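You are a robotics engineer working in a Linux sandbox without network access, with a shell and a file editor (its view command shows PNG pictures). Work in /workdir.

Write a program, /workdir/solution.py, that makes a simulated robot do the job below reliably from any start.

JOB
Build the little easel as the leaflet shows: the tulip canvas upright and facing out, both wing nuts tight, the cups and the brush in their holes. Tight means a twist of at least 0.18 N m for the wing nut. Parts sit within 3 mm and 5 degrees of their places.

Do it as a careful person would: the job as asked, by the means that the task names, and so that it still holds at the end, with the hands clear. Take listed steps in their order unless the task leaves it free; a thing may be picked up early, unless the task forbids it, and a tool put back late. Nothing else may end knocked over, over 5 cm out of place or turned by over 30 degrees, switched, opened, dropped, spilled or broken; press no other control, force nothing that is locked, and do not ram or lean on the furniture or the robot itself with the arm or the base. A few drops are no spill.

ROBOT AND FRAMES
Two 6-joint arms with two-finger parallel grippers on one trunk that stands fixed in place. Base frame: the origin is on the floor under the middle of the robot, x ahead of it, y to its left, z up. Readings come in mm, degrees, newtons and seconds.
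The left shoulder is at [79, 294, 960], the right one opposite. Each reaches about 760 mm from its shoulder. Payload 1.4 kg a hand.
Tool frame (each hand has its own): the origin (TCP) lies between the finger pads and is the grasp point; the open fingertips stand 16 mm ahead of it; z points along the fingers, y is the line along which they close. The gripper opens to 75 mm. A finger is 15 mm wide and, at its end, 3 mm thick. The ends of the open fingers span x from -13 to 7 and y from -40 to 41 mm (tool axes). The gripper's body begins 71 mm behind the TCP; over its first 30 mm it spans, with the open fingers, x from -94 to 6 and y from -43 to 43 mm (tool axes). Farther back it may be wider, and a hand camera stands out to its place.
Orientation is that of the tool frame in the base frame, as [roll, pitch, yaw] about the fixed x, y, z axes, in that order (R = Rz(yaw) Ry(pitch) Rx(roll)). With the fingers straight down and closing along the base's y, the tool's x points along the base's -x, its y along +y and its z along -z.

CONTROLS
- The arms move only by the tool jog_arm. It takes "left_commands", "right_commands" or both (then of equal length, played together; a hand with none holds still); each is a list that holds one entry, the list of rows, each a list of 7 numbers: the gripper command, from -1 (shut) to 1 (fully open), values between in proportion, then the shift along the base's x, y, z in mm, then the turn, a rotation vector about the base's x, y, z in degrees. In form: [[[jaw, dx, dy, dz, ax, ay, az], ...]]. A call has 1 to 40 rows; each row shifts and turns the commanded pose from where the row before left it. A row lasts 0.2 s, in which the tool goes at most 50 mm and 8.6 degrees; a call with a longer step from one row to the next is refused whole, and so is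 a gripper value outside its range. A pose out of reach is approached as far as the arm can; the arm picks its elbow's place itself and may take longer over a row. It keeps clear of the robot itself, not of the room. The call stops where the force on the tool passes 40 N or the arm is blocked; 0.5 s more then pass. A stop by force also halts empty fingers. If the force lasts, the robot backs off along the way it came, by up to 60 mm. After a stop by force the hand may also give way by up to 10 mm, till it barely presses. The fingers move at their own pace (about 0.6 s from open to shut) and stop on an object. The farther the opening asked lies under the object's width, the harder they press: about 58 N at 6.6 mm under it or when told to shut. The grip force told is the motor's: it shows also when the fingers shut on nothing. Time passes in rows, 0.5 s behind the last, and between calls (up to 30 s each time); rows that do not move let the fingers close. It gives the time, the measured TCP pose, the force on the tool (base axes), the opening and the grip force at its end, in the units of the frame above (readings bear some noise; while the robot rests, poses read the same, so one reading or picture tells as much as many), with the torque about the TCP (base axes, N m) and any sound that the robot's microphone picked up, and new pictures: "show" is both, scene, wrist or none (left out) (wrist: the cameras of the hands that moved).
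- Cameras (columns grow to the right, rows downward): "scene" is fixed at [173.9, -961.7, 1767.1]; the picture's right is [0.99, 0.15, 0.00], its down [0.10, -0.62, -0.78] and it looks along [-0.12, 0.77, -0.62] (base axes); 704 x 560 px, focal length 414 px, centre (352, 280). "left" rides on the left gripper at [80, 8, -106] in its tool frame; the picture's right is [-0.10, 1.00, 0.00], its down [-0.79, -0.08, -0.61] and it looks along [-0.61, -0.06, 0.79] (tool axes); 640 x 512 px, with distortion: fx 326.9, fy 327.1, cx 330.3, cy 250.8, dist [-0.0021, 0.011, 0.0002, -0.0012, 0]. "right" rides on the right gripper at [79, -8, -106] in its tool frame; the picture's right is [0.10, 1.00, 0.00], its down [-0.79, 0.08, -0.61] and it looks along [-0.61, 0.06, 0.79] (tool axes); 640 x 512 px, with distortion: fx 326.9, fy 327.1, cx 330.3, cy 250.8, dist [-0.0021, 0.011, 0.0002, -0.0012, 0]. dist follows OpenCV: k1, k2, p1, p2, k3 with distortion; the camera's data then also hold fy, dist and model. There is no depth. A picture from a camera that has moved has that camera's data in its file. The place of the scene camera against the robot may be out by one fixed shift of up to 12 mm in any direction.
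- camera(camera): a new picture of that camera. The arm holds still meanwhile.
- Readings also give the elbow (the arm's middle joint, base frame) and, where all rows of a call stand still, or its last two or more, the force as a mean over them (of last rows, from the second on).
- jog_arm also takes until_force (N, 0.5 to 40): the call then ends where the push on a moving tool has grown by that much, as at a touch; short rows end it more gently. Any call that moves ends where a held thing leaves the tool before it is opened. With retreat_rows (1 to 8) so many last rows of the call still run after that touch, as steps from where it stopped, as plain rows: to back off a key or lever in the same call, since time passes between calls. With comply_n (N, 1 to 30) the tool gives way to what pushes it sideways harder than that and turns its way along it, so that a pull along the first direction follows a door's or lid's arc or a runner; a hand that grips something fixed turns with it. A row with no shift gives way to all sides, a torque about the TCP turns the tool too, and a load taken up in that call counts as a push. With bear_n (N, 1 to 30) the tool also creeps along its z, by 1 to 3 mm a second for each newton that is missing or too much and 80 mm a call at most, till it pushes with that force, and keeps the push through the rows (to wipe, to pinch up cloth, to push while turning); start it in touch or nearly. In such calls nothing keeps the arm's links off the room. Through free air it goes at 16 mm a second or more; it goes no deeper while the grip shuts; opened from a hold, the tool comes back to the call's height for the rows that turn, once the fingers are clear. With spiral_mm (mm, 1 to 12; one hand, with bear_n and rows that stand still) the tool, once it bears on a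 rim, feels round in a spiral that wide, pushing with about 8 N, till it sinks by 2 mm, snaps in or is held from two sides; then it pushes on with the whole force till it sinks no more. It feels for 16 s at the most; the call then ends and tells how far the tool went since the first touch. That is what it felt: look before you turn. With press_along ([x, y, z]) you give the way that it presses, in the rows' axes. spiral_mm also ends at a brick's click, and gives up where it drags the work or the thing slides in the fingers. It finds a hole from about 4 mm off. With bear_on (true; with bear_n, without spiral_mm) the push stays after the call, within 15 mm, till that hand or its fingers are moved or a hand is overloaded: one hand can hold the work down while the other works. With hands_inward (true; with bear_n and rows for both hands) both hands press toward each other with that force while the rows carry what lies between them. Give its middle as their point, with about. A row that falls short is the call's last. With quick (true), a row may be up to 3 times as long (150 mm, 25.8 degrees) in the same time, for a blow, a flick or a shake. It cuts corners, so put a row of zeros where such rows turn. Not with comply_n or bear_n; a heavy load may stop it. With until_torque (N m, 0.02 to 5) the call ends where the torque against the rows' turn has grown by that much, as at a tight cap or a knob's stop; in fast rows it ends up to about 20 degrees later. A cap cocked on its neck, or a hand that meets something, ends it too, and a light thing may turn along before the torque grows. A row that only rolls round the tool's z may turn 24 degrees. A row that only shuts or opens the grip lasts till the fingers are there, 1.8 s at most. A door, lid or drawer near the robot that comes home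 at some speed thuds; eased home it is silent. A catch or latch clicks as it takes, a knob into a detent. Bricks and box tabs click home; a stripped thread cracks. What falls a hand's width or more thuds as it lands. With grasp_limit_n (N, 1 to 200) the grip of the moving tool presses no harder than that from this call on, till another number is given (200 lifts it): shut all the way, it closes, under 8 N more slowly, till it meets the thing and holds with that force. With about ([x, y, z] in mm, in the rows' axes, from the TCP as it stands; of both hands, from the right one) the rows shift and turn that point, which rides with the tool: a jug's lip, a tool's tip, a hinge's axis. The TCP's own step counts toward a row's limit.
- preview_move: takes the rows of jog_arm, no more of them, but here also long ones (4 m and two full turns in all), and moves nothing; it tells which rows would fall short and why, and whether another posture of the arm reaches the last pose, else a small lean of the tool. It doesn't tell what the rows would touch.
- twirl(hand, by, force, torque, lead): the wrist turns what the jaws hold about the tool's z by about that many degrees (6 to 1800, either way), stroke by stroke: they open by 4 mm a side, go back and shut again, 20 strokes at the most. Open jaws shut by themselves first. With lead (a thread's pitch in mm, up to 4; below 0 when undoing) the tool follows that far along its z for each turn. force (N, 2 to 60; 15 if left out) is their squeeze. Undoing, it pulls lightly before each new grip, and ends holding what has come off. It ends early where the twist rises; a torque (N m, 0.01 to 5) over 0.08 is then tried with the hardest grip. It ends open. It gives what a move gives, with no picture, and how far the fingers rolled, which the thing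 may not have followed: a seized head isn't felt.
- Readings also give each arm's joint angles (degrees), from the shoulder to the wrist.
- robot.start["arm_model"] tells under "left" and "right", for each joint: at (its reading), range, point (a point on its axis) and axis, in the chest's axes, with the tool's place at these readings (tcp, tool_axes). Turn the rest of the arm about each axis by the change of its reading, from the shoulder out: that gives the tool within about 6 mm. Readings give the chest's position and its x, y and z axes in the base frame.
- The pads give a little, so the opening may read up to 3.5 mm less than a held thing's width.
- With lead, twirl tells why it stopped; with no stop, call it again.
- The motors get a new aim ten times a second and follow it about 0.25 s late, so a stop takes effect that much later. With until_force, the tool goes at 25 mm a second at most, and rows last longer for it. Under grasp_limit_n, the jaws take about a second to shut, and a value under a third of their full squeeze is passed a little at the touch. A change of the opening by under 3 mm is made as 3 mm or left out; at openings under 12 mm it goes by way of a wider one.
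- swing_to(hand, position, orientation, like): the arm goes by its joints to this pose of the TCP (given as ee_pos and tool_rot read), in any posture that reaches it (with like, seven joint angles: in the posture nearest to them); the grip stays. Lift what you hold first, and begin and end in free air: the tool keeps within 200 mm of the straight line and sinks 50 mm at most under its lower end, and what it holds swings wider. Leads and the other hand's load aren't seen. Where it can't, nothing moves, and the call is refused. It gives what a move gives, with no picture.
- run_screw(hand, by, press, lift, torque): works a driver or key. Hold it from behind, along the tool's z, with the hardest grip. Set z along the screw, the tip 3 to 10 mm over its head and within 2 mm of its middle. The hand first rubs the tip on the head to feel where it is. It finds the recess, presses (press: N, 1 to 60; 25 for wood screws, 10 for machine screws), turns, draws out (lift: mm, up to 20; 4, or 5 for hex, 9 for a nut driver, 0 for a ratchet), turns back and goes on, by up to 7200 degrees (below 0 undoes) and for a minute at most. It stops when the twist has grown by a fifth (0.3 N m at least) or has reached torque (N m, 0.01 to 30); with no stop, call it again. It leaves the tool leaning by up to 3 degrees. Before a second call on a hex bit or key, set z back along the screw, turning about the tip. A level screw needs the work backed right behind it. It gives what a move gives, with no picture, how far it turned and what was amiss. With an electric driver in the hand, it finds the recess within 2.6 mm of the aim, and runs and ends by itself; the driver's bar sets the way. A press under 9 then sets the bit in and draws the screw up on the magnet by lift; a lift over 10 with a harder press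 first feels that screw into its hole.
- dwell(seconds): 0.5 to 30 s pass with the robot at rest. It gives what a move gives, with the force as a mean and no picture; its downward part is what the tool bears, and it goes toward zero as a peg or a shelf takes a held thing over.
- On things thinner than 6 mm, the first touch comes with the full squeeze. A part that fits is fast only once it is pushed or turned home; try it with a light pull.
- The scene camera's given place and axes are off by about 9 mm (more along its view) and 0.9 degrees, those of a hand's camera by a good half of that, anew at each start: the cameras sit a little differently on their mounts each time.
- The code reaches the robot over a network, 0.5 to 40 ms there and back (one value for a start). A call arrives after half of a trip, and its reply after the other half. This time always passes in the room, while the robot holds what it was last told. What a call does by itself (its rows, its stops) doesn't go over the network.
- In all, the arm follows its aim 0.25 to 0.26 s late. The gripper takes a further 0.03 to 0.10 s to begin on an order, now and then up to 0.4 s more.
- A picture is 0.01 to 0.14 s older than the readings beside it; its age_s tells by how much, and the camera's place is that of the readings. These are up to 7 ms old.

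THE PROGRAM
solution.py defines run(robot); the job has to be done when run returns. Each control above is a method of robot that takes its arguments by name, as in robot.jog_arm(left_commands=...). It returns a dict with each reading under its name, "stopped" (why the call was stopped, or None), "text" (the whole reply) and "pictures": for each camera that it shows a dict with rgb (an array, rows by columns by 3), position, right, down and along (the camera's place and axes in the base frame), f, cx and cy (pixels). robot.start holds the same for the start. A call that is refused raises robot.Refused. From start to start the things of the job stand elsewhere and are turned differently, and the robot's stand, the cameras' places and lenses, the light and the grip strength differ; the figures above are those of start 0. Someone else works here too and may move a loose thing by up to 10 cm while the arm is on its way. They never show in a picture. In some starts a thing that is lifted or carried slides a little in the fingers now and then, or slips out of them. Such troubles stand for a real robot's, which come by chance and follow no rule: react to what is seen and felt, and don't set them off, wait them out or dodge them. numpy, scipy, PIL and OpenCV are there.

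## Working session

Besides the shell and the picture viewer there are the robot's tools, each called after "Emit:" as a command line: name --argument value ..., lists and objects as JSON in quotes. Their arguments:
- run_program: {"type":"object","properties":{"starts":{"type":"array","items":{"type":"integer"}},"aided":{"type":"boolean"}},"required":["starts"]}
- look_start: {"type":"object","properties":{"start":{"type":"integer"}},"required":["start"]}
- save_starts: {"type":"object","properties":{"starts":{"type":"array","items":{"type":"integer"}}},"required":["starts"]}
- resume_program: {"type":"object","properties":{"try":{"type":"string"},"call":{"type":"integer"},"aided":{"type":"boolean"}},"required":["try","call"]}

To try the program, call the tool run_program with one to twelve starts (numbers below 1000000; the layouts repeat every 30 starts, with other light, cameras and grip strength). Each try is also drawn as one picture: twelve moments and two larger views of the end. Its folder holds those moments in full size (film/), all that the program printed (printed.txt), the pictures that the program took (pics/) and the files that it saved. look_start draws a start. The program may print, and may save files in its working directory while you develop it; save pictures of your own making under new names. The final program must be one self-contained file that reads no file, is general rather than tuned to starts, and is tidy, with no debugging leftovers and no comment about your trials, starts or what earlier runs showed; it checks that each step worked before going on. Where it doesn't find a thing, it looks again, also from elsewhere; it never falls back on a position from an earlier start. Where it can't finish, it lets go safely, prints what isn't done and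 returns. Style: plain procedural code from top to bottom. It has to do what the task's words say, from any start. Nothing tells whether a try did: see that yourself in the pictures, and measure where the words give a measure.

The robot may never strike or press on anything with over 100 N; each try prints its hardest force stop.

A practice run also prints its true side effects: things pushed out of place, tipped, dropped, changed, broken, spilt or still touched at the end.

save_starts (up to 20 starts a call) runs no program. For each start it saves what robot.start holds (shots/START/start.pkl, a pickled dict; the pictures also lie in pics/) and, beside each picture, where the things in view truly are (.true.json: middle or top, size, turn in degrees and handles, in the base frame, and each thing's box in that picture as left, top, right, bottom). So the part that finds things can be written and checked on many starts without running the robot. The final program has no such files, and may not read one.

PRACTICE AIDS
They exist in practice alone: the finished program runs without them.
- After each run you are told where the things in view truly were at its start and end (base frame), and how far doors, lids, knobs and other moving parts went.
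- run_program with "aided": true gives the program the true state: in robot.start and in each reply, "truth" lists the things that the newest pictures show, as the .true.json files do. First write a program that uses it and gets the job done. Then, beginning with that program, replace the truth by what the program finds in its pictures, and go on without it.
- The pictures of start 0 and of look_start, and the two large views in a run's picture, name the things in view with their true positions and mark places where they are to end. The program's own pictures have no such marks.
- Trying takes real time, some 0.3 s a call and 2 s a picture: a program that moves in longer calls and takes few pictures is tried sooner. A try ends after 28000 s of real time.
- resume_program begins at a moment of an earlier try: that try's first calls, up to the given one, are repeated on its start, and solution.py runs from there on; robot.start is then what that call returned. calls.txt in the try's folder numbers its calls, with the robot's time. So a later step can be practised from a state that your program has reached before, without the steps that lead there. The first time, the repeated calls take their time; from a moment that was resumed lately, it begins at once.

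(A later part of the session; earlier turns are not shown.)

```bash
cd /workdir && cat src/ctl.py src/devlog.py
```

```text
# ---------------------------------------------------------------- moving

class Trouble(Exception):
    """A step did not work out; the text says how."""


def reading(hand):
    now = S['now']
    return frame(now[hand + '_ee_pos'], Rotation.from_euler('xyz', now[hand + '_tool_rot'], degrees=True).as_matrix())


def angles(hand):
    return joints(hand, reading(hand))[0]


def tool(hand):
    return true_pose(hand, angles(hand))


def opening(hand):
    return S['now'][hand + '_opening']


def send(hand, aims, width=None, **options):
    """Plays the aims (commanded poses) row by row. True if the call ran to its end."""
    jaws = np.zeros(len(aims)) + (S['jaw'][hand] if width is None else np.clip(width / 37.5 - 1, -1, 1))
    S['jaw'][hand] = jaws[-1]
    for first in range(0, len(aims), 40):
        part = np.concatenate([[S['aim'][hand]], aims[first:first + 40]])
        rows = np.column_stack([jaws[first:first + 40], gap(part[:-1], part[1:])]).tolist()
        S['now'] = S['robot'].jog_arm(**{hand + '_commands': [rows]}, **options)
        stopped = S['now']['stopped'] or ''
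        short = stopped or 'out of reach' in S['now']['text'] or norm(gap(part[-1], reading(hand))[:3]) > 45
        log_call(hand, part, options)
        S['aim'][hand] = part[-1]
        if short:
            anchor(hand)
        check_hold(hand, stopped)
        if short:
            return False
    return True


def anchor(hand):
    """Commands the arm to where it stands, since a call that falls short leaves its commanded pose unknown."""
    now, q = S['now'], angles(hand)
    S['aim'][hand] = reading(hand)
    S['adrift'].add(hand)
    if np.minimum(q - Q_LOW, Q_HIGH - q).min() > 2.5:
        with contextlib.suppress(S['robot'].Refused):
            log_swing(hand)
            S['now'] = S['robot'].swing_to(hand=hand, position=now[hand + '_ee_pos'], orientation=now[hand + '_tool_rot'],
                                           like=now[hand + '_joint angles'])
            log('anchored', hand, S['now']['stopped'], gap(S['aim'][hand], reading(hand)))
            S['adrift'] -= set() if S['now']['stopped'] else {hand}


def check_hold(hand, stopped):
    """Notes a part that has slipped out of the fingers as lying somewhere below them."""
    held = S['held']
    if held and held['hand'] == hand and (opening(hand) < held['width'] - 4 or 'left the tool' in stopped):
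        pose = tool(hand) @ held['pose']
        under = shift(*pose[:2, 3], TABLE) @ rz(yaw_of(pose @ inv(KINDS[held['kind']]['rest']))) @ KINDS[held['kind']]['rest']
        S['things'][held['name']] = new_thing(held['kind'], held['source'] if norm((pose - held['source'])[:2, 3]) < 15 else under)
        S['held'], S['goal'][hand] = None, tool(hand)
        S['doubts'].add(held['name'])
        raise Trouble('the ' + held['name'] + ' slipped out of the fingers')


def new_thing(kind, pose):
    if 'cup' in kind:
        kind = 'cup' if pose[2, 2] > 0.9 else 'tipped cup'
    return {'kind': kind, 'model': KINDS[kind]['model'], 'pose': pose}


def in_rows(hand, path, pace):
    """Cuts a path of joint angles into commanded poses, at most pace mm and degrees apart."""
    aims = [S['aim'][hand]]
    for a, b in zip([joints(hand, aims[0])[0]] + list(path[:-1]), path):
        count = int(np.abs(b - a).max() / 9) + 1
        while True:
            poses = np.concatenate([aims[-1:], forward(hand, np.linspace(a, b, count + 1)[1:])])
            steps = gap(poses[:-1], poses[1:])
            excess = max(norm(steps[:, :3]).max() / pace[0], norm(steps[:, 3:]).max() / pace[1])
            if excess <= 1:
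                break
            count = int(count * excess) + 1
        aims += list(poses[1:])
    return np.array(aims[1:])


def set_grip(hand, width, rows=3, **options):
    send(hand, np.array([S['aim'][hand]] * rows), width, **options)


def leverage(hand, q, point):
    """For each joint, the shift (m) of a point of the tool and its turn, per radian."""
    links = chain(hand, q)
    axes = joint_axes(hand, links)
    at = (links[6][..., :3, :3] * np.asarray(point, float)[..., None, :]).sum(-1) + links[6][..., :3, 3]
    arms = at[..., None, :] - np.stack([link[..., :3, 3] for link in links[:6]], -2)
    return np.concatenate([np.cross(axes, arms) / 1000, axes], -1)


def stiffness(hand, T, point, way):
    """The force (N) for each mm that a point of the tool, held in line, is commanded beyond a stop."""
    J = leverage(hand, solve_arm(hand, T)[0], point)[:, :3]
    return way @ np.linalg.solve(1000 * J.T @ (np.radians(1 / STIFFNESS)[:, None] * J), way)


def beyond(hand, q, push=(0, 0, 0), point=(0, 0, 0)):
    """The command with which the soft joints reach q, bear the load, and push (N) with a point of the tool."""
    loads, held = [(point, push)], S['held']
    if held and held['hand'] == hand:
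        loads.append((apply(held['pose'], KINDS[held['kind']]['middle']), UP * held['weight']))
    torque = sum((leverage(hand, q, at)[..., :3] * np.asarray(force, float)[..., None, :]).sum(-1) for at, force in loads)
    return np.clip(q + S['lag'][hand] + torque / STIFFNESS, Q_LOW + 0.5, Q_HIGH - 0.5)


def drive(hand, poses, push=(0, 0, 0), point=(0, 0, 0), pace=(30, 6), **options):
    """Takes the tool through true poses."""
    S['goal'][hand] = poses[-1]
    return send(hand, in_rows(hand, beyond(hand, solve_arm(hand, np.asarray(poses))[0], push, point), pace), **options)


def glide(hand, T, step=12.0, **options):
    """Goes straight to T, in rows of step mm at most."""
    way = gap(S['goal'][hand], T)
    count = int(max(norm(way[:3]) / step, norm(way[3:]) / 5)) + 1
    return drive(hand, between(S['goal'][hand], T, count), **options)


def off_by(hand, T, point):
    return apply(tool(hand), point) - apply(T, point)


def settle(hand, T, point=(0, 0, 0), within=1.0, way=UP, tries=4, most=12, **options):
    """Goes to T through free air and corrects till the point is within so many mm, twice that along the way.

    A hand that stays farther off than most has met something.
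    """
    offs = []
    for attempt in range(tries):
        arrived = glide(hand, T, **options)
        off = off_by(hand, T, point)
        offs.append(off)
        if norm(off) > most * (0.3 if not arrived else 0.75 if attempt else 1.1):
            log('  settle', *offs)
            S['goal'][hand], S['lag'][hand] = tool(hand), np.zeros(6)
            anchor(hand)
            raise Trouble('the ' + hand + ' hand was held up')
        if norm(off - way * (off @ way) / 2) < within:
            break
        S['lag'][hand] += 0.5 * np.clip(solve_arm(hand, T)[0] - angles(hand), -2, 2)
    log('  settle', *offs)


# ---------------------------------------------------------------- calibration

def look(hand):
    """A picture of the hand's camera, with the camera's pose and the hand itself masked out."""
    reply = S['robot'].camera(camera=hand)
    view = make_view(reply['pictures'][hand])
    view.update(hand=hand, q=angles(hand), opening=opening(hand))
    view['pose'] = camera_pose(hand, view['q'])
    view['blocked'] = cover(view, gripper(round(view['opening'])), inv(S['mount'][hand]), 3)
    log_view(view, reply)
    return view


def misses(sights, marks):
    out = np.zeros((len(sights), 6))
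    for hand in SIDE:
        own = [i for i, sight in enumerate(sights) if sight['hand'] == hand]
        if own:
            q, C, mark = (np.array([sights[i][key] for i in own]) for key in ('q', 'C', 'mark'))
            out[own] = untwist(inv(marks[mark]) @ camera_pose(hand, q) @ C)
    return out


def note_sight(view, result, mark):
    """Keeps a measured pose of something that stands still, for the arm's calibration."""
    slop = adjoint(inv(S['mount'][view['hand']] @ result['C'])) * [0.5, 0.5, 0.5, 0.12, 0.12, 0.12]
    spread = np.linalg.inv(result['info'] + np.eye(6) * 1e-3) + slop @ slop.T
    S['sights'].append({'hand': view['hand'], 'q': view['q'], 'C': result['C'], 'mark': mark,
                        'weight': np.linalg.inv(np.linalg.cholesky(spread))})


def oddness():
    """How unusual both arms' errors are, in spreads; a shoulder's level shift counts by what is left of it at the tool."""
    away = np.array([S['errors'][hand] - ARM_USUAL for hand in SIDE])
    for row, hand in zip(away, SIDE):
        q = joints(hand, frame((400, 300 * SIDE[hand], 850), DOWN))[0]
        row[12:14] = (true_pose(hand, q) - forward(hand, q))[:2, 3] - [1.4, 0]
    return away / ARM_SPREAD


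def calibrate():
    """Adjusts both arms' errors and the places of the things seen till all sights agree."""
    sights, size = S['sights'], len(ARM_USUAL)
    weights = np.array([sight['weight'] for sight in sights])
    own = np.array([sight['mark'] for sight in sights])
    for scale in (30, 8, 4, 3):
        marks = np.array(S['marks'])
        miss, odd = misses(sights, marks), oddness()
        J = np.zeros((len(sights), 6, 2 * size + 3 * len(marks)))
        hold = np.eye(J.shape[2]) / 100
        for k in range(size):
            for hand in SIDE:
                S['errors'][hand][k] += 0.01
            change, odder = (misses(sights, marks) - miss) / 0.01, (oddness() - odd) / 0.01
            for i, hand in enumerate(SIDE):
                S['errors'][hand][k] -= 0.01
                J[:, :, i * size + k] = change * np.array([sight['hand'] == hand for sight in sights])[:, None]
                hold[i * size:(i + 1) * size, i * size + k] = odder[i]
        for k, step in enumerate(np.eye(3) * 0.01):
            J[np.arange(len(sights)), :, 2 * size + 3 * own + k] = (misses(sights, nudged(marks, step)) - miss) / 0.01
        miss = (weights @ miss[..., None])[..., 0]
        trust = 1 / np.sqrt(1 + (norm(miss) / scale) ** 2)
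        J = np.vstack([((weights @ J) * trust[:, None, None]).reshape(6 * len(sights), -1), hold])
        step = -np.linalg.solve(J.T @ J, J.T @ np.concatenate([(miss * trust[:, None]).ravel(), odd.ravel(), np.zeros(3 * len(marks))]))
        for i, hand in enumerate(SIDE):
            S['errors'][hand] += step[i * size:(i + 1) * size]
        S['marks'] = list(nudged(marks, step[2 * size:].reshape(-1, 3)))
    log('calibrate', len(sights), np.sort(norm(miss))[[len(miss) // 2, -1]], *[S['errors'][hand].round(1) for hand in SIDE])


def nudged(T, step):
    """The pose slid over the table and turned about its own origin by step (x, y, yaw)."""
    step = np.asarray(step, float)
    return frame(T[..., :3, 3] + step * [1, 1, 0], (rz(step[..., 2]) @ T)[..., :3, :3])


def begin(robot):
    S.clear()
    S.update(robot=robot, now=robot.start, sights=[], marks=[], jaw={hand: 1.0 for hand in SIDE},
             errors={hand: ARM_USUAL.copy() for hand in SIDE}, mount={hand: mount(hand) for hand in SIDE})
    S.update(aim={hand: reading(hand) for hand in SIDE}, goal={hand: tool(hand) for hand in SIDE},
             lag={hand: np.zeros(6) for hand in SIDE}, things={}, held=None, blank={}, doubts=set(), failed=[], keep_off=[], shunned=[],
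             adrift=set(), chance=np.random.default_rng(0),
             table=np.array([[100, -820], [860, 840]]), prepared=0, done=0, unchecked=None, riding=None, upset=False)


def find_camera(hand):
    views = []
    for width in (30, 50, 75):
        set_grip(hand, width, 4)
        views.append(look(hand))
        views[-1]['blocked'][:] = 0
    S['mount'][hand], support = find_mount(hand, views)
    S['blank'][hand] = {key: views[-1][key] for key in ('hand', 'fx', 'fy', 'cx', 'cy', 'dist')}
    S['blank'][hand]['blocked'] = cover(views[-1], gripper(75), inv(S['mount'][hand]), 3)
    log('mount', hand, untwist(inv(mount(hand)) @ S['mount'][hand]), support)
import pickle, time, os
np.set_printoptions(precision=2,suppress=True,linewidth=220)
D={'n':0,'v':0,'log':None,'calls':[],'t0':time.process_time()}
def log(*a):
    if D['log'] is None: D['log']=open('log.txt','w')
    print(f"[{D['n']}]",*[round(float(x),2) if isinstance(x,(float,np.floating)) else x for x in a],file=D['log']); D['log'].flush()
def log_call(hand,part,options):
    D['n']+=1; r=S['now']
    with open('calls.pk','ab') as f: pickle.dump(dict(n=D['n'],hand=hand,aims=part[[0,-2,-1]],rows=len(part)-1,options=options,jaw=S['jaw'][hand],now={k:v for k,v in r.items() if k!='pictures'}),f)
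    if r['stopped'] or 'reach' in r['text']: log('!!',hand,r['stopped'],[l for l in r['text'].split('\n') if 'reach' in l])
def log_view(view,reply):
    D['n']+=1; view['n']=D['n']
    d={k:v for k,v in view.items() if k not in ('rgb','gx','gy','blocked')}; d['mount']=S['mount'][view['hand']]; d['truth']=D['truth']=reply.get('truth')
    with open('views.pk','ab') as f: pickle.dump(d,f)
def truth(name,hand=None):
    r=S['robot'].camera(camera=hand or 'scene'); D['n']+=1
    return [t for t in r.get('truth',[]) if t['name']==name]
def log_fit(view,name,model,result,others,delta):
    log('  fit',name,'n',result['count'],'sup',result['support'],delta)
    pts=contour(view,model,result['C'],others)[0]
    with open('fits.pk','ab') as f: pickle.dump(dict(n=view['n'],name=name,uv=project(view,apply(result['C'],pts)),C=result['C'],support=result['support']),f)
def checkpoint(**extra):
    with open('state_%d.pk'%D['n'],'wb') as f: pickle.dump(({k:v for k,v in S.items() if k not in('robot','now','views')},{k:v for k,v in S['now'].items() if k!='pictures'},extra),f)
def restore(robot,path):
    s,now,extra=pickle.load(open(path,'rb')); S.clear(); S['pressing']=None; S.update(s); S['robot']=robot; S['now']=now; D['n']=int(path.split('_')[-1][:-3]); return extra
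def log_truth(name=None):
    kinds={'base':'base','upright':'upright','peg':'peg','ledge':'canvas ledge','canvas':'tulip','clamp':'clamp','crossbar':'crossbar','washer':'washer','nut':'nut','cup':'cup','brush':'brush'}
    tr=D.get('truth') or []; b=[t for t in tr if t['name']=='easel base']
    if b: D['base']=shift(*b[0]['centre'])@shift(z=13)@rz(b[0]['yaw'])
    if 'base' not in D: return
    for t in tr:
        if name is None or kinds[name.split()[0]] in t['name']:
            p=apply(inv(D['base']),t['centre'])
            if abs(p[0])<130 and abs(p[1])<85: log('  TRUTH',t['name'],p,'yaw',wrap(t['yaw']-yaw_of(D['base'])),'tilt',t['tilt'],t['foot_top_z'])
def restore_at(robot,run,n):
    import glob
    d=glob.glob('/workdir/runs/'+run+'*')[0]; k=max(k for k in [int(f.split('_')[-1][:-3]) for f in glob.glob(d+'/state_*.pk')] if k<=n); extra=restore(robot,d+'/state_%d.pk'%k); D['n']=n
    with open(d+'/calls.pk','rb') as f:
        while f.peek(1):
            c=pickle.load(f)
            if k<c['n']<=n: S['now']=c['now']; h=c['hand']; S['aim'][h]=c['aims'][-1]; S['jaw'][h]=c['jaw']; S['goal'][h]=tool(h)
    return extra
def log_end():
    log('END',S['done'],S['now']['time'],time.process_time()-D['t0']); print('calls',D['n'],'cpu',round(time.process_time()-D['t0']))
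def log_swing(hand): D['n']+=1
```

```bash
cd /workdir && cat src/find.py; sleep 200; cat tmp/simall_046.txt
```

```text
# ---------------------------------------------------------------- finding things

CELL = 2.0
GRID = np.stack(np.meshgrid(np.arange(100, 860, CELL), np.arange(-820, 840, CELL), [TABLE], indexing='ij'), -1)[:, :, 0]
COARSE = cv2.resize(GRID, None, fx=1 / 5, fy=1 / 5)
# Each colour's log(red / green) and log(blue / green), less the table's, and how far each may stray from that.
TINTS = {'table': ((0, -0.05), (0.12, 0.3)), 'wood': ((0.4, -0.14), (0.17, 0.25)), 'dark': ((0.6, -0.12), (0.22, 0.3)),
         'brass': ((0.37, -0.7), (0.3, 0.45)), 'blue': ((-0.22, 0.6), (0.3, 0.35)), 'paper': ((0.25, 0.15), (0.2, 0.3)),
         'steel': ((0.3, 0.08), (0.17, 0.2)), 'red': ((1.0, -0.1), (0.55, 0.45))}


def likeness(view, *colours):
    """How much each pixel is of each of these colours."""
    level = np.log(cv2.GaussianBlur(np.float32(view['rgb']), (0, 0), 0.7) + 3)
    tint = level[..., ::2] - level[..., 1:2]
    green = tint[::3, ::3][(tint[::3, ::3] < [-0.02, -0.2]).all(-1) & (view['blocked'][::3, ::3] == 0)]
    tint -= np.median(green, 0) if len(green) > 300 else np.float32([-0.12, -0.41])
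    away = [(tint - np.float32(TINTS[colour][0])) / np.float32(TINTS[colour][1]) for colour in colours]
    return np.dstack([np.clip(1.5 - np.hypot(part[..., 0], part[..., 1]), 0, 1) for part in away])


def pixels(view, points, mask=None):
    """Where the points lie in the view, and how finely it shows a level face there; with a mask, zero on it and outside."""
    P = apply(inv(view['pose']), points)
    uv, shown = project(view, P), P[..., 2] > 40
    shown &= ~hidden(points.reshape(-1, 3), view['pose'][:3, 3], PLATFORM['solids'], 3).reshape(shown.shape)
    if mask is not None:
        shown &= (uv > 2).all(-1) & (uv < np.array(mask.shape[::-1]) - 3).all(-1) & (sample(mask, uv) == 0)
    return uv, shown * (view['pose'][2, 3] - points[..., 2]) * 300 ** 2 / norm(P) ** 3


def covered(view):
    """The pixels that the hand and the known things take up."""
    mask = view['blocked']
    for thing in S['things'].values():
        mask = cover(view, thing['model'], inv(view['pose']) @ thing['pose'], 2, mask)
    return mask


def from_above(views, colour, levels):
    """A map of the table: 1 where something of that colour stands between the levels, -1 where it is bare, 0 if unknown."""
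    total, weights = 0, 0.02
    for view in views:
        layers = np.dstack([likeness(view, colour, 'table'), np.float32(covered(view) == 0)])
        coarse = np.float32([np.dstack(pixels(view, COARSE + level * UP)) for level in levels])
        maps = [cv2.resize(rough, GRID.shape[1::-1]) for rough in coarse]
        found = np.array([cv2.remap(layers, np.ascontiguousarray(fine[..., :2]), None, cv2.INTER_LINEAR) for fine in maps])
        weight = maps[0][..., 2] * (found[..., 2].min(0) > 0.99)
        total, weights = total + weight * (found[..., 0].min(0) - found[..., 1].max(0)), weights + weight
    return total / weights


def find_table(views):
    """Notes the low and the high corner of the green table top."""
    green = cv2.blur(from_above(views, 'wood', [0]), (5, 5)) < -0.3
    labels = cv2.connectedComponents(cv2.morphologyEx(green.astype(np.uint8), cv2.MORPH_OPEN, np.ones((7, 7))))[1]
    sizes = np.bincount(labels.ravel()) * (np.arange(labels.max() + 1) > 0)
    S['table'] = np.percentile(GRID[sizes[labels] > sizes.max() / 10][:, :2], [0.2, 99.8], axis=0)


def on_table(points, margin):
    return ((points[..., :2] > S['table'][0] + margin) & (points[..., :2] < S['table'][1] - margin)).all(-1)


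def footprint(model, pose, border):
    """A filter that answers to the model's outline from above, with bare table round it."""
    bodies = [apply(pose, body['corners']) for body in model['solids']]
    bodies = [corners[:, 1::-1] / CELL for corners in bodies if corners[:, 2].min() < 15]
    half = int(np.abs(np.vstack(bodies)).max()) + border + 2
    inside = np.zeros((2 * half + 1,) * 2, np.uint8)
    for corners in bodies:
        cv2.fillConvexPoly(inside, cv2.convexHull(np.round((corners + half) * 8).astype(np.int32)), 1, shift=3)
    outside = cv2.dilate(inside, np.ones((2 * border + 1,) * 2)) - inside
    return np.float32(inside / inside.sum() - outside / outside.sum())


def centred(model, rest):
    """The resting pose, shifted so that the middle of what lies on the table is at the origin."""
    corners = apply(rest, np.vstack([body['corners'] for body in model['solids']]))
    low = corners[corners[:, 2] < 15]
    return frame(-(low.min(0) + low.max(0)) / 2 * [1, 1, 0]) @ rest


def guesses(views, kind, count):
    """The likeliest places of a thing of that kind, by its colour and its outline from above, each with its score."""
    model = KINDS[kind].get('sign', KINDS[kind]['model'])
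    rest, seen = centred(model, KINDS[kind]['rest']), from_above(views, KINDS[kind]['colour'], KINDS[kind]['levels'])
    best, yaws = np.zeros(seen.shape, np.float32), np.zeros(seen.shape)
    for yaw in range(0, 360, 5 if np.ptp(bounds(model)) > 60 else 15):
        score = cv2.filter2D(seen, -1, footprint(model, rz(yaw) @ rest, 3))
        yaws[score > best], best = yaw, np.maximum(score, best)
    best *= on_table(GRID, 10)
    for _ in range(count):
        cell = np.unravel_index(best.argmax(), best.shape)
        yield best[cell], [frame(GRID[cell]) @ rz(yaws[cell] + flip) @ rest for flip in ((0, 60, 120) if kind == 'nut' else (0, 180))]
        best[norm(GRID - GRID[cell]) < 20] = 0


def mouth_shown(view, pose):
    """Over 0 if the cup's end in view is as the pose has it, dark if open and bright if closed; 0 if no end shows."""
    eye = unit(apply(inv(pose), view['pose'][:3, 3]) - 21 * UP)
    side = apply(rz(np.arange(-50, 51, 10)), 16.5 * unit(eye * [1, 1, 0]) + 21 * UP)
    uv, weight = pixels(view, apply(pose, np.vstack([(0, 0, 42 * (eye[2] > 0)), side])), view['blocked'])
    blue = sample(np.float32(view['rgb'][..., 2]), uv)
    log('mouth', eye[2], blue[0] / np.median(blue[1:]), weight[0])
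    return eye[2] * (0.4 * np.median(blue[1:]) - blue[0]) * (abs(eye[2]) > 0.35 and weight[0] > 0.4)


def judge(views, name, reach):
    """Refines a thing's place in the views. Gives the share of its edges that they bear out."""
    thing = S['things'][name]
    results = [sight(view, name, reach, max(reach, 4)) for view in views]
    weights = np.array([r['count'] / norm(r['C'][:3, 3]) for r in results]) ** 2 + 1e-9
    trust = weights * np.array([r['support'] for r in results]) ** 6 + 1e-15
    thing['pose'] = nudged(thing['pose'], np.average([gap(thing['pose'], r['pose'])[[0, 1, 5]] for r in results], 0, trust))
    if thing['kind'] == 'tipped cup' and sum(mouth_shown(view, thing['pose']) for view in views) <= 0:
        return 0
    return np.average([r['support'] for r in results], 0, weights) * min(max(r['count'] for r in results) / 45, 1)


def locate(views, name, hints=(), least=0.85):
    """Searches the views for a thing, among all that is not known yet, and notes it if found. Gives the places that look like it."""
    kind, masks, found = name.split()[0], [covered(view) for view in views], []
    points, ways = KINDS[kind]['model']['points'], [kind] + ['tipped cup'] * (kind == 'cup' and len(hints) > 0)
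    tries = [(0.3 if k else 0.6, [pose]) for k, pose in enumerate(hints)]
    for k, (score, poses) in enumerate(tries + [guess for way in ways for guess in guesses(views, way, 5) if guess[0] > 0.42]):
        shown = [np.sqrt(pixels(view, apply(poses[0], points), mask)[1].clip(0)).sum() for view, mask in zip(views, masks)]
        best = [tinted(views[k]) for k in np.argsort(shown)[-3:]]
        for pose in poses:
            S['things'][name] = easel(pose) if kind == 'base' else new_thing(kind, pose)
            judge(best, name, np.clip(np.ptp(points, axis=0).max() / 12, 5, 30))
            support = judge(best, name, 2) * on_table(S['things'][name]['pose'][:3, 3], 0)
            thing = S['things'].pop(name)
            inside = room(apply(thing['pose'], fill(thing['model'], 8)[:, None, :3]), np.zeros(1), scenery(S['things'])) < 0
            if inside.mean() < 0.25 or k < len(hints):
                found.append((support + score / 3, support, score, thing))
    log('locate', name, *[np.array(f[1:3]) for f in sorted(found, key=lambda f: -f[0])[:4]])
    found.sort(key=lambda f: -f[0])
    S['things'].update([(name, thing) for total, support, score, thing in found if support > least - 0.35 and total > least][:1])
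    return [apply(thing['pose'], points.mean(0)) for total, support, score, thing in found if score > 0.62]


def learn_from_base(views):
    """Finds the base while the arms' errors are still unknown, and learns them from where each view shows it."""
    def fits(pose, reach):
        return [fit(view, BASE, best_shift(view, BASE, inv(view['pose']) @ pose, reach), [30, 30, 30, 8, 8, 8],
                    widths=(8, 6, 4, 2.5, 1.5, 1, 0.8)) for view in views]

    poses = [pose for score, pair in guesses(views, 'base', 2) for pose in pair]
    pose, results = max(((pose, fits(pose, 45)) for pose in poses), key=lambda p: sum(r['support'] ** 4 * r['count'] for r in p[1]))
    S['marks'] = [pose]
    for _ in range(3):
        good = [(view, r) for view, r in zip(views, results) if r['support'] > 0.75 and r['count'] > 100]
        log('base', S['marks'][0][:2, 3], yaw_of(S['marks'][0]), [(r['count'], round(r['support'], 2)) for r in results if r['count']])
        if not good:
            raise Trouble('the base was not found')
        S['sights'] = []
        for view, result in good:
            note_sight(view, result, 0)
        calibrate()
        for view in views:
            view['pose'] = camera_pose(view['hand'], view['q'])
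        results = fits(S['marks'][0], 8)
    S['things']['base'] = easel(S['marks'][0])


SPOTS = GRID[30::8, ::8].reshape(-1, 3) + 8 * UP


def look_round(wanted, nearest):
    """Takes a view, from that distance or farther, of as much as it can of the spots of the table that are wanted."""
    options = []
    for hand in SIDE:
        for point, distance in zip(S['chance'].choice(SPOTS, 6, p=wanted / wanted.sum()), nearest + np.array([0, 0, 60, 60, 120, 180])):
            for T in lookouts(hand, point, distance, scenery(S['things']) + S['keep_off'])[:5]:
                view = dict(S['blank'][hand], pose=T @ S['mount'][hand])
                options.append((wanted @ np.minimum(pixels(view, SPOTS, covered(view))[1], (240 / nearest) ** 2), hand, T))
    for gain, hand, T in sorted(options, key=lambda option: -option[0])[:5]:
        with contextlib.suppress(Trouble):
            park(OTHER[hand])
            travel(hand, T, 75)
            return [look(hand)]
    return []


def on_rack():
    """Places on the rack's plate and ridges where a washer might lie."""
    seats = [(x, y, 16) for x in (-10, 0, 10) for y in (-55, -100)] + [(x, y, 8) for x in (-15, -5, 5, 15) for y in (-32, -38, -72, -82, -116)]
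    taken = np.array([thing['pose'][:3, 3] for thing in S['things'].values()])
    return [pose for pose in S['things']['rack']['pose'] @ frame(seats) if norm(pose[:3, 3] - taken).min() > 18]


def hunt(name, views=()):
    """Looks for a thing till it is found: round where it was, wherever else it could lie, and closely at what is like it."""
    views, wanted, hints = list(views), on_table(SPOTS, 15) * np.clip(8 - SPOTS[:, 0] / 100, 1e-3, 1), []
    lost = S['things'].get(name)
    if lost:
        corners = apply(lost['pose'], np.vstack([body['corners'] for body in lost['model']['solids']]))
        if corners[:, 2].max() > TABLE + 20:
            for hand in SIDE:
                park(hand)
            S['keep_off'] = [(np.eye(4), corners.min(0) - [100, 100, 0], corners.max(0) + [100, 100, 0])]
        hints = [S['things'].pop(name)['pose']] + (on_rack() if lost['kind'] == 'washer' else [])
        wanted *= 0.01 + np.exp(-(norm((SPOTS - corners.mean(0))[:, :2]) / 90) ** 2)
    fresh, suspects, visited = views, [], [np.zeros(3)]
    for attempt in range(16):
        for some in ([views, fresh][:1 + (len(views) > len(fresh))] if fresh else []):
            suspects = (locate(some, name, hints, 0.85 - 0.011 * attempt) if name not in S['things'] else []) + suspects
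        if name in S['things']:
            S['things'][name]['hunted'] = True
            if name == 'canvas':
                turn_tulips_front(views, lost['pose'][:3, 1])
            S['doubts'].discard(name)
            S['keep_off'] = []
            return views
        for view in fresh:
            wanted *= np.exp(-2.5 * pixels(view, SPOTS, covered(view))[1].clip(0, 1))
        if suspects and 2 * len(visited) < attempt + 3:
            visited.append(min(suspects, key=lambda spot: (norm(spot - visited) < 25).sum()))
            fresh = look_round(np.exp(-norm(SPOTS - visited[-1]) / 15), 170)
        else:
            fresh = look_round(wanted, 220)
        views = views + fresh
    S['things'].update({name: lost} if lost else {})
    raise Trouble('the ' + name + ' was not found')


def turn_tulips_front(views, back=np.zeros(3)):
    """Gives the canvas the pose, of the two that its outline allows, that has the red of the tulips on its front.

    The way that its back faced before, if known, counts as well.
    """
    thing = S['things']['canvas']
    red = {-1: [0.05 * thing['pose'][:3, 1] @ back], 1: [0.0]}
    for view in views:
        side = int(np.sign(apply(inv(thing['pose']), view['pose'][:3, 3])[1]))
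        face = np.stack(np.meshgrid(np.arange(-60, 60, 2), [6 * side], np.arange(35, 80, 2)), -1).reshape(-1, 3)
        uv, weight = pixels(view, apply(thing['pose'], face), view['blocked'])
        red[side] += [sample(likeness(view, 'red')[..., 0], uv[weight > 0]).mean() - 0.02] if (weight > 0).mean() > 0.7 else []
    log('tulips', red)
    if sum(red[1]) > sum(red[-1]):
        thing['pose'] = thing['pose'] @ rz(180)


SURVEY = [(250, 440, 990, -70, 0), (400, 370, 1020, 5, 25), (300, 330, 1000, 0, 0), (300, 200, 990, -90, 0),
          (330, 110, 1000, -80, 22), (400, 110, 1020, -15, 25), (310, 100, 990, -20, 0)]
SOUGHT = ['leaflet', 'ledge', 'rack', 'clamp', 'upright 1', 'upright 2', 'crossbar', 'stand',
          'cup 1', 'cup 2', 'peg 1', 'peg 2', 'nut 1', 'nut 2']


def add_contents(name, views):
    """Adds the parts that a holder holds."""
    things = S['things']
    if name == 'stand':
        things['stand']['model'] = STAND
        things['canvas'] = new_thing('canvas', things['stand']['pose'] @ shift(z=5))
        turn_tulips_front(views)
    if name == 'rack':
        for part, seat in (('brush', (0, 0, 4)), ('washer 1', (0, -55, 16)), ('washer 2', (0, -100, 16))):
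            things[part] = new_thing(part.split()[0], things['rack']['pose'] @ shift(*seat))


def survey():
    """Learns the arms' errors and finds all that is on the table."""
    views = []
    park('right')
    for hand in SIDE:
        park(hand)
        find_camera(hand)
        for place in SURVEY:
            travel(hand, posture(hand, *place))
            views.append(look(hand))
        park(hand)
    find_table(views)
    learn_from_base(views)
    find_table(views)
    for name in SOUGHT:
        locate(views, name)
        if name in S['things']:
            add_contents(name, views)
    for name in SOUGHT:
        if name not in S['things']:
            views = hunt(name, views)
            add_contents(name, views)
    log('things', {name: np.round([*thing['pose'][:2, 3], yaw_of(thing['pose'])]).tolist() for name, thing in S['things'].items()}, S['table'])
```

```bash
cd /workdir && sleep 240; cat tmp/simall_046.txt; pgrep -f sim.py | wc -l
```

```text
4
```

```bash
cd /workdir && sleep 120; cat tmp/simall_046.txt; for k in 5 10 17 28 11 23 27 0 26 18 8 20; do ls -la --time-style=+%H:%M tmp/sim_$k.txt | awk '{printf "%s ",$6}'; tail -1 tmp/sim_$k.txt | cut -c1-330; done
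```

```text
5 (([430., -80.]), -90) mv(peg 1 l 12) slide [the base cannot be slid to a place within reach] [the base cannot be slid to a place within reach] [the base cannot be slid to a place within reach] FAILED the base cannot be slid to a place within reach 41s
10 (([385., 100.]), -90) mv(peg 1 r 11) slide slide slide [there is no room to build the easel] [there is no room to build the easel] [there is no room to build the easel] FAILED there is no room to build the easel 78s
28 (([388.,  97.]), -90) slide uprL2 mv(upright 2 l 7 DRAG[ 2. 96.]) uprL2 mv(peg 2 l 11) pegL6 pinch3/inf mv(ledge r 29) mv(peg 1 l 21 a25) pegL6 pinchinf/4 ledR4 canL2 claL3 croL3 wasR8 wasR8 nutL2 wrench1/inf nutL4 wrench1/1 cupR3 cupR3 bruR1 96s
11 (([388.,  57.]), -90) slide uprL2 mv(upright 2 l 12 a16) uprL2 mv(clamp l 18) mv(peg 1 l 11) pegL6 pinch3/inf mv(ledge r 20) mv(peg 2 l 12) pegL6 pinchinf/4 ledR4 canL2 claL2 croR5 wasR5 wasR7 nutL3 wrench1/inf mv(nut 2 l 8) nutL2 wrench1/1 cupR3 cupR3 bruR1 58s
23 (([388.,  -4.]), -90) slide uprL2 uprL3 pegL6 pinch3/inf mv(peg 2 l 11) pegL6 pinchinf/4 mv(ledge r 8) ledR4 canL2 claL2 croL3 wasR4 wasR6 nutL2 wrench1/2 nutR3 wrench2/1 cupR3 cupR3 bruR1 45s
27 (([383., 159.]), -90) mv(nut 2 l 6) slide uprL2 uprL2 mv(clamp l 21) mv(peg 1 r 13) pegL9 pinch5/inf mv(ledge r 22) mv(peg 2 r 13) pegR7 pinchinf/4 ledR4 canL2 claL2 croL4 wasL5 wasL8 nutL2 wrench1/inf nutL3 wrench1/2 cupR3 cupR3 bruR1 60s
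0 (([435.,  -4.]), -80) slide mv(peg 2 r 19 a-25) uprL2 uprL1 pegR7 pinch4/inf mv(ledge r 21) mv(peg 1 l 11) pegL6 pinchinf/4 ledR5 mv(canvas l 13 a3) canL2 claL4 croL3 wasR5 wasR8 nutL3 wrench1/3 mv(nut 1 r 7 DRAG[-27. -32.]) mv(nut 1 r 14 a16) nutR2 wrenchinf/1 cupR2 cupL2 bruR1 73s
26 (([ 420., -137.]), -110) mv(cup 1 l 6) mv(peg 1 r 9) mv(peg 2 r 11) mv(nut 2 r 6) slide uprL2 uprL2 mv(clamp l 17 a8) pegR5 pinch3/inf pegL5 pinchinf/3 ledR6 mv(canvas r 21 a10) canR2 claR2 croR2 wasR4 wasR8 nutR2 wrench5/1 nutR3 wrenchinf/1 cupL2 cupR2 bruR1 72s
18 (([ 405., -106.]), -100) mv(ledge r 9) mv(crossbar r 7) mv(cup 1 r 6) slide slide uprL2 uprL2 pegL5 pinch3/inf mv(peg 1 l 10) pegL5 pinchinf/3 ledR5 mv(canvas l 20 a10) canL4 claL5 croR2 wasR4 wasR8 nutR2 wrench1/1 nutR3 wrenchinf/1 cupR2 cupR3 bruR1 62s
8 (([420., -76.]), -100) mv(cup 1 l 6) mv(peg 2 l 9) mv(nut 1 r 6) mv(nut 2 r 6) slide slide uprL2 uprL2 pegL5 pinch3/inf mv(ledge r 18) mv(peg 1 r 10) pegR5 pinchinf/3 ledR5 mv(canvas l 14 a3) canR3 claL5 mv(crossbar r 9 DRAG[-93.  58.]) croR2 wasR4 wasR7 nutR2 wrench1/1 nutR2 wrenchinf/1 cupL2 cupR2 bruR1 92s
20 (([421., -76.]), -90) mv(cup 1 l 6) mv(peg 1 r 10) slide mv(nut 2 r 18 a-35) uprL2 uprL2 pegR5 pinch4/inf mv(crossbar r 35) mv(canvas l 35 a3) mv(peg 2 l 21 a-35) pegR6 pinchinf/3 mv(ledge r 14 DRAG[-42.   6.]) mv(ledge r 15 a-16) ledL4 canL3 claL3 croR2 wasR4 wasR8 nutR2 wrench1/1 nutR2 wrenchinf/1 cupL2 cupR2 bruR1 91s
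15:58 5 (array([430., -80.]), -90) mv(peg 1 l 12) slide [the base cannot be slid to a place within reach] [the base cannot be slid to a place within reach] [the base cannot be slid to a place within reach] FAILED the base cannot be slid to a place within reach 41s
15:58 10 (array([385., 100.]), -90) mv(peg 1 r 11) slide slide slide [there is no room to build the easel] [there is no room to build the easel] [there is no room to build the easel] FAILED there is no room to build the easel 78s
15:58 16:00 28 (array([388.,  97.]), -90) slide uprL2 mv(upright 2 l 7 DRAG[ 2. 96.]) uprL2 mv(peg 2 l 11) pegL6 pinch3/inf mv(ledge r 29) mv(peg 1 l 21 a25) pegL6 pinchinf/4 ledR4 canL2 claL3 croL3 wasR8 wasR8 nutL2 wrench1/inf nutL4 wrench1/1 cupR3 cupR3 bruR1 96s
16:01 11 (array([388.,  57.]), -90) slide uprL2 mv(upright 2 l 12 a16) uprL2 mv(clamp l 18) mv(peg 1 l 11) pegL6 pinch3/inf mv(ledge r 20) mv(peg 2 l 12) pegL6 pinchinf/4 ledR4 canL2 claL2 croR5 wasR5 wasR7 nutL3 wrench1/inf mv(nut 2 l 8) nutL2 wrench1/1 cupR3 cupR3 bruR1 58s
16:02 23 (array([388.,  -4.]), -90) slide uprL2 uprL3 pegL6 pinch3/inf mv(peg 2 l 11) pegL6 pinchinf/4 mv(ledge r 8) ledR4 canL2 claL2 croL3 wasR4 wasR6 nutL2 wrench1/2 nutR3 wrench2/1 cupR3 cupR3 bruR1 45s
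16:03 27 (array([383., 159.]), -90) mv(nut 2 l 6) slide uprL2 uprL2 mv(clamp l 21) mv(peg 1 r 13) pegL9 pinch5/inf mv(ledge r 22) mv(peg 2 r 13) pegR7 pinchinf/4 ledR4 canL2 claL2 croL4 wasL5 wasL8 nutL2 wrench1/inf nutL3 wrench1/2 cupR3 cupR3 bruR1 60s
16:04 0 (array([435.,  -4.]), -80) slide mv(peg 2 r 19 a-25) uprL2 uprL1 pegR7 pinch4/inf mv(ledge r 21) mv(peg 1 l 11) pegL6 pinchinf/4 ledR5 mv(canvas l 13 a3) canL2 claL4 croL3 wasR5 wasR8 nutL3 wrench1/3 mv(nut 1 r 7 DRAG[-27. -32.]) mv(nut 1 r 14 a16) nutR2 wrenchinf/1 cupR2 cupL2 bruR1 73s
16:05 26 (array([ 420., -137.]), -110) mv(cup 1 l 6) mv(peg 1 r 9) mv(peg 2 r 11) mv(nut 2 r 6) slide uprL2 uprL2 mv(clamp l 17 a8) pegR5 pinch3/inf pegL5 pinchinf/3 ledR6 mv(canvas r 21 a10) canR2 claR2 croR2 wasR4 wasR8 nutR2 wrench5/1 nutR3 wrenchinf/1 cupL2 cupR2 bruR1 72s
16:05 18 (array([ 405., -106.]), -100) mv(ledge r 9) mv(crossbar r 7) mv(cup 1 r 6) slide slide uprL2 uprL2 pegL5 pinch3/inf mv(peg 1 l 10) pegL5 pinchinf/3 ledR5 mv(canvas l 20 a10) canL4 claL5 croR2 wasR4 wasR8 nutR2 wrench1/1 nutR3 wrenchinf/1 cupR2 cupR3 bruR1 62s
16:07 8 (array([420., -76.]), -100) mv(cup 1 l 6) mv(peg 2 l 9) mv(nut 1 r 6) mv(nut 2 r 6) slide slide uprL2 uprL2 pegL5 pinch3/inf mv(ledge r 18) mv(peg 1 r 10) pegR5 pinchinf/3 ledR5 mv(canvas l 14 a3) canR3 claL5 mv(crossbar r 9 DRAG[-93.  58.]) croR2 wasR4 wasR7 nutR2 wrench1/1 nutR2 wrenchinf/1 cupL2 cupR2 bruR1 92s
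16:07 20 (array([421., -76.]), -90) mv(cup 1 l 6) mv(peg 1 r 10) slide mv(nut 2 r 18 a-35) uprL2 uprL2 pegR5 pinch4/inf mv(crossbar r 35) mv(canvas l 35 a3) mv(peg 2 l 21 a-35) pegR6 pinchinf/3 mv(ledge r 14 DRAG[-42.   6.]) mv(ledge r 15 a-16) ledL4 canL3 claL3 croR2 wasR4 wasR8 nutR2 wrench1/1 nutR2 wrenchinf/1 cupL2 cupR2 bruR1 91s
```

```bash
cd /workdir && cat tmp/sim_17.txt | tail -3; cat src/plan.py; diff src_bak6/plan.py src/plan.py; diff src_bak6/models.py src/models.py; diff src_bak6/parts.py src/parts.py | head -40
```

```text
# ---------------------------------------------------------------- keeping clear

def bounds(model):
    """The model's bodies as boxes (low and high corner) in its own frame."""
    return np.array([(body['corners'].min(0), body['corners'].max(0)) for body in model['solids']])


@functools.lru_cache(200)
def hand_balls(width):
    """The hand with its camera as balls (x, y, z, radius) in the tool frame."""
    rows = [(14.5, 1.5, -3.5, 2), (8, 2, -10, 3), (0, 2.8, -17, 3), (-10, 3.8, -25, 4), (-22, 6, -33, 3), (-35, 9, -41, 3),
            (-48, 11.5, -53, 3), (-66, 13, -80, 4)]
    balls = [(x, s * (width / 2 + r), z, r) for z, r, back, count in rows for x in np.linspace(back, 5.6 - r, count) for s in (-1, 1)]
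    balls += [(x, y, -82, 21) for x in (-76, -44, -12) for y in (-27, 0, 27)]
    balls += [(-48, 0, -125, 40), (-46, 0, -160, 42), (0, 0, -122, 13), (25, 0, -122, 13), (50, 0, -122, 13)]
    return np.array(balls)


def fill(model, size=17.0):
    """Balls that cover a model."""
    balls = []
    for low, high in bounds(model):
        counts = np.ceil((high - low) / size).astype(int)
        cell = (high - low) / counts
        balls += [(*(low + cell * (np.array(i) + 0.5)), norm(cell) / 2) for i in np.ndindex(*counts)]
    return np.array(balls)


def balls_on(links, hand, width, load=None):
    """The centres (stack, ball, xyz) and radii of the balls that make up an arm with these links, its hand and its load."""
    own = np.vstack([hand_balls(round(width)), [87, 9 * SIDE[hand], -115, 18]] + ([] if load is None else [load]))
    centres = [apply(links[6], own[:, :3]), apply(links[4], [(0, 0, 0), (52, 0, 0), (0, 0, 74)]),
               apply(links[2], [(0, 0, 0), (65, 0, 55), (125, 0, 60), (185, 0, 60)])]
    return np.concatenate(centres, -2), np.concatenate([own[:, 3], [42, 36, 45, 48, 42, 40, 40]])


def arm_balls(hand, q, width, load=None):
    return balls_on(frame(S['errors'][hand][12:15]) @ np.array(chain(hand, true_joints(hand, q))), hand, width, load)


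def boxes_of(model, pose):
    return [(inv(pose), low, high) for low, high in bounds(model)]


def without(*names):
    return {name: thing for name, thing in S['things'].items() if name not in names}


def scenery(things):
    """Boxes for the robot's stand and for these things."""
    boxes = [(np.eye(4), np.array(low, float), np.array(high, float)) for low, high in ROBOT]
    return boxes + [box for thing in things.values() for box in boxes_of(thing['model'], thing['pose'])]


def arm_boxes(hand, q, width=75, load=None, margin=0):
    centres, radii = arm_balls(hand, q, width, load)
    return [(np.eye(4), c - r - margin, c + r + margin) for c, r in zip(centres, radii) if r > 5]


def obstacles(hand):
    """All that an arm has to keep off just now, but the table top."""
    other = OTHER[hand]
    return scenery(S['things']) + S['keep_off'] + arm_boxes(other, angles(other), opening(other), load_of(other), 25)


def room(centres, radii, boxes, cap=40.0):
    """The least distance (at most cap) from each stack's balls to the boxes."""
    least = np.full(len(centres), cap)
    lows, highs = (centres - radii[:, None]).min(1) - cap, (centres + radii[:, None]).max(1) + cap
    for T, low, high in boxes:
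        middle, half = apply(inv(T), (low + high) / 2), np.abs(T[:3, :3].T) @ (high - low) / 2
        near = np.nonzero(((middle + half > lows) & (middle - half < highs)).all(1))[0]
        if len(near):
            out = np.abs(apply(T, centres[near]) - (low + high) / 2) - (high - low) / 2
            distance = norm(np.maximum(out, 0)) + np.minimum(out.max(-1), 0) - radii
            least[near] = np.minimum(least[near], distance.min(1))
    return least


def clearances(hand, q, width, boxes, load=None, floor=TABLE):
    """The room round the whole arm, and round its bulky parts.

    The robot shuns its own body by its readings, so the arm as read must be clear of that too.
    """
    centres, radii = arm_balls(hand, q, width, load)
    height, big = centres[..., 2] - radii - floor + np.where(radii < 4, 8, 0), radii > 12
    bulk = np.minimum(room(centres[:, big], radii[big], boxes), room(*balls_on(chain(hand, q), hand, width), scenery({})))
    return np.min([room(centres[:, ~big], radii[~big], boxes), height.min(1), bulk], 0), bulk


def clearance(*arguments):
    return clearances(*arguments)[0]


def finely(path, step):
    """The path of joint angles cut up so that no point of the arm goes more than about step mm at a time."""
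    return np.vstack([np.linspace(a, b, int(np.abs(b - a) @ LEVERS / step) + 2) for a, b in zip(path, path[1:])])


def route(hand, start, goal, width, boxes, load=None):
    """Joint angles to pass on a free way from start to goal, or None. The room asked for grows away from both ends."""
    ends = np.array([start, goal])
    tight = np.minimum(clearance(hand, ends, width, boxes, load, TABLE + 35) - 1.5, 3)
    places = true_pose(hand, ends)
    chance = np.random.default_rng(0)

    def free(path, most):
        q = finely([start] + path, 14)
        gone = norm(true_pose(hand, q)[:, None, :3, 3] - places[:, :3, 3])
        needed = np.minimum(most, (tight + np.where(tight < 0, 0.15, most / 150) * gone).min(1))
        return all((clearance(hand, q[some], width, boxes, load, TABLE + 35) >= needed[some]).all()
                   for some in (slice(None, None, 7), slice(None)))

    def beside(T, offset):
        return np.clip(solve_arm(hand, frame(offset) @ T)[0], Q_LOW + 4, Q_HIGH - 4)

    def ways():
        yield [goal]
        for level in np.arange(places[:, 2, 3].min() + 40, 1180, 40):
            yield [beside(T, UP * (level - T[2, 3])) for T in places if level > T[2, 3]] + [goal]
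        for attempt in range(300):
            first, last = (beside(T, chance.uniform([-80, -60, 0], [70, 60, 150]) * chance.uniform(0.2, 1)) for T in places)
            middle = (first + last) / 2 + chance.normal(0, 1, 6) * [15, 15, 15, 20, 15, 20] - [0, 20, 0, 0, 0, 0]
            yield [first, np.clip(middle, Q_LOW + 4, Q_HIGH - 4), last, goal]

    return next((path for most in (22, 12, 6) for path in ways() if free(path, most)), None)


LEVERS = np.array([7, 7, 6, 4, 3, 2])
PLATFORM = block(-150, 163, -436, 436, 795, 860)
ROBOT = [((-150, -441, 790), (168, 441, 865)), ((-78, -78, 860), (78, 78, 1800)),
         ((-10, 230, 860), (130, 370, 1025)), ((-10, -370, 860), (130, -230, 1025))]
33c33
<     own = np.vstack([hand_balls(round(width)), [*apply(S['mount'][hand], (0, 0, -11)), 14]] + ([] if load is None else [load]))
---
>     own = np.vstack([hand_balls(round(width)), [87, 9 * SIDE[hand], -115, 18]] + ([] if load is None else [load]))
65c65
<     return scenery(S['things']) + S['keep_off'] + arm_boxes(other, angles(other), opening(other), margin=25)
---
>     return scenery(S['things']) + S['keep_off'] + arm_boxes(other, angles(other), opening(other), load_of(other), 25)
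6c6
< def grips(spots, yaws, pitches, width, lying=np.eye(4), best=0):
---
> def grips(spots, yaws, pitches, width, lying=np.eye(4), best=0, dip=0):
9a10
>     Before they shut, the fingers go down by a further dip, where they may touch what the part lies on.
16c17
<         found.append({'pose': pose, 'width': width, 'cost': cost + ((pitch - best) / 45) ** 2})
---
>         found.append({'pose': pose, 'width': width, 'dip': dip, 'cost': cost + ((pitch - best) / 45) ** 2})
46,48c47,49
<     'washer': dict(model=WASHER, askew=(), colour='steel', levels=(1,), weight=0.04, middle=(0, 0, 1), rest=shift(), same=spins(rz, 10),
<                    grips=grips([(0, 0, -3, 0)], (0,), (-16, -8, 0), 20, best=8) + grips([(0, 0, -4.5, 0)], (0,), (10, 20, 30, 38), 20, best=8)
<                    + [dict(grip, dip=5) for grip in grips([(2, 0, 3, 4)], (0,), (5, 12, 20), 20)]),
---
>     'washer': dict(model=WASHER, askew=(), colour='steel', levels=(1,), weight=0.04, force=20, middle=(0, 0, 1), rest=shift(),
>                    same=spins(rz, 10), grips=grips([(0, 0, -3, 0)], (0,), (-16, -8, 0), 20, best=8, dip=1.5)
>                    + grips([(1, 0, -4.5, 0)], (0,), (10, 20, 30, 38), 20, best=8, dip=1.5) + grips([(2, 0, 3, 4)], (0,), (5, 12, 20), 20, dip=5)),
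50c51
<                 grips=grips([(0, 0, 1.5, 0)], (0,), PITCHES, 13.8, best=25)),
---
>                 grips=grips([(0, 0, 1.5, 0)], (0,), PITCHES[:6], 13.8, best=25) + grips([(1.2, 0, 1.5, 0)], (0,), PITCHES[6:], 13.8, best=25)),
59a61,62
> KINDS['tipped cup'] = dict(KINDS['cup'], askew=(8, 16, 25), levels=(10, 22), rest=shift(z=16.5) @ ry(90),
>                            grips=grips([(26, 0, 7, 0)], (0, 180), PITCHES + (42, 48), 33, shift(z=16.5) @ ry(90)))
```

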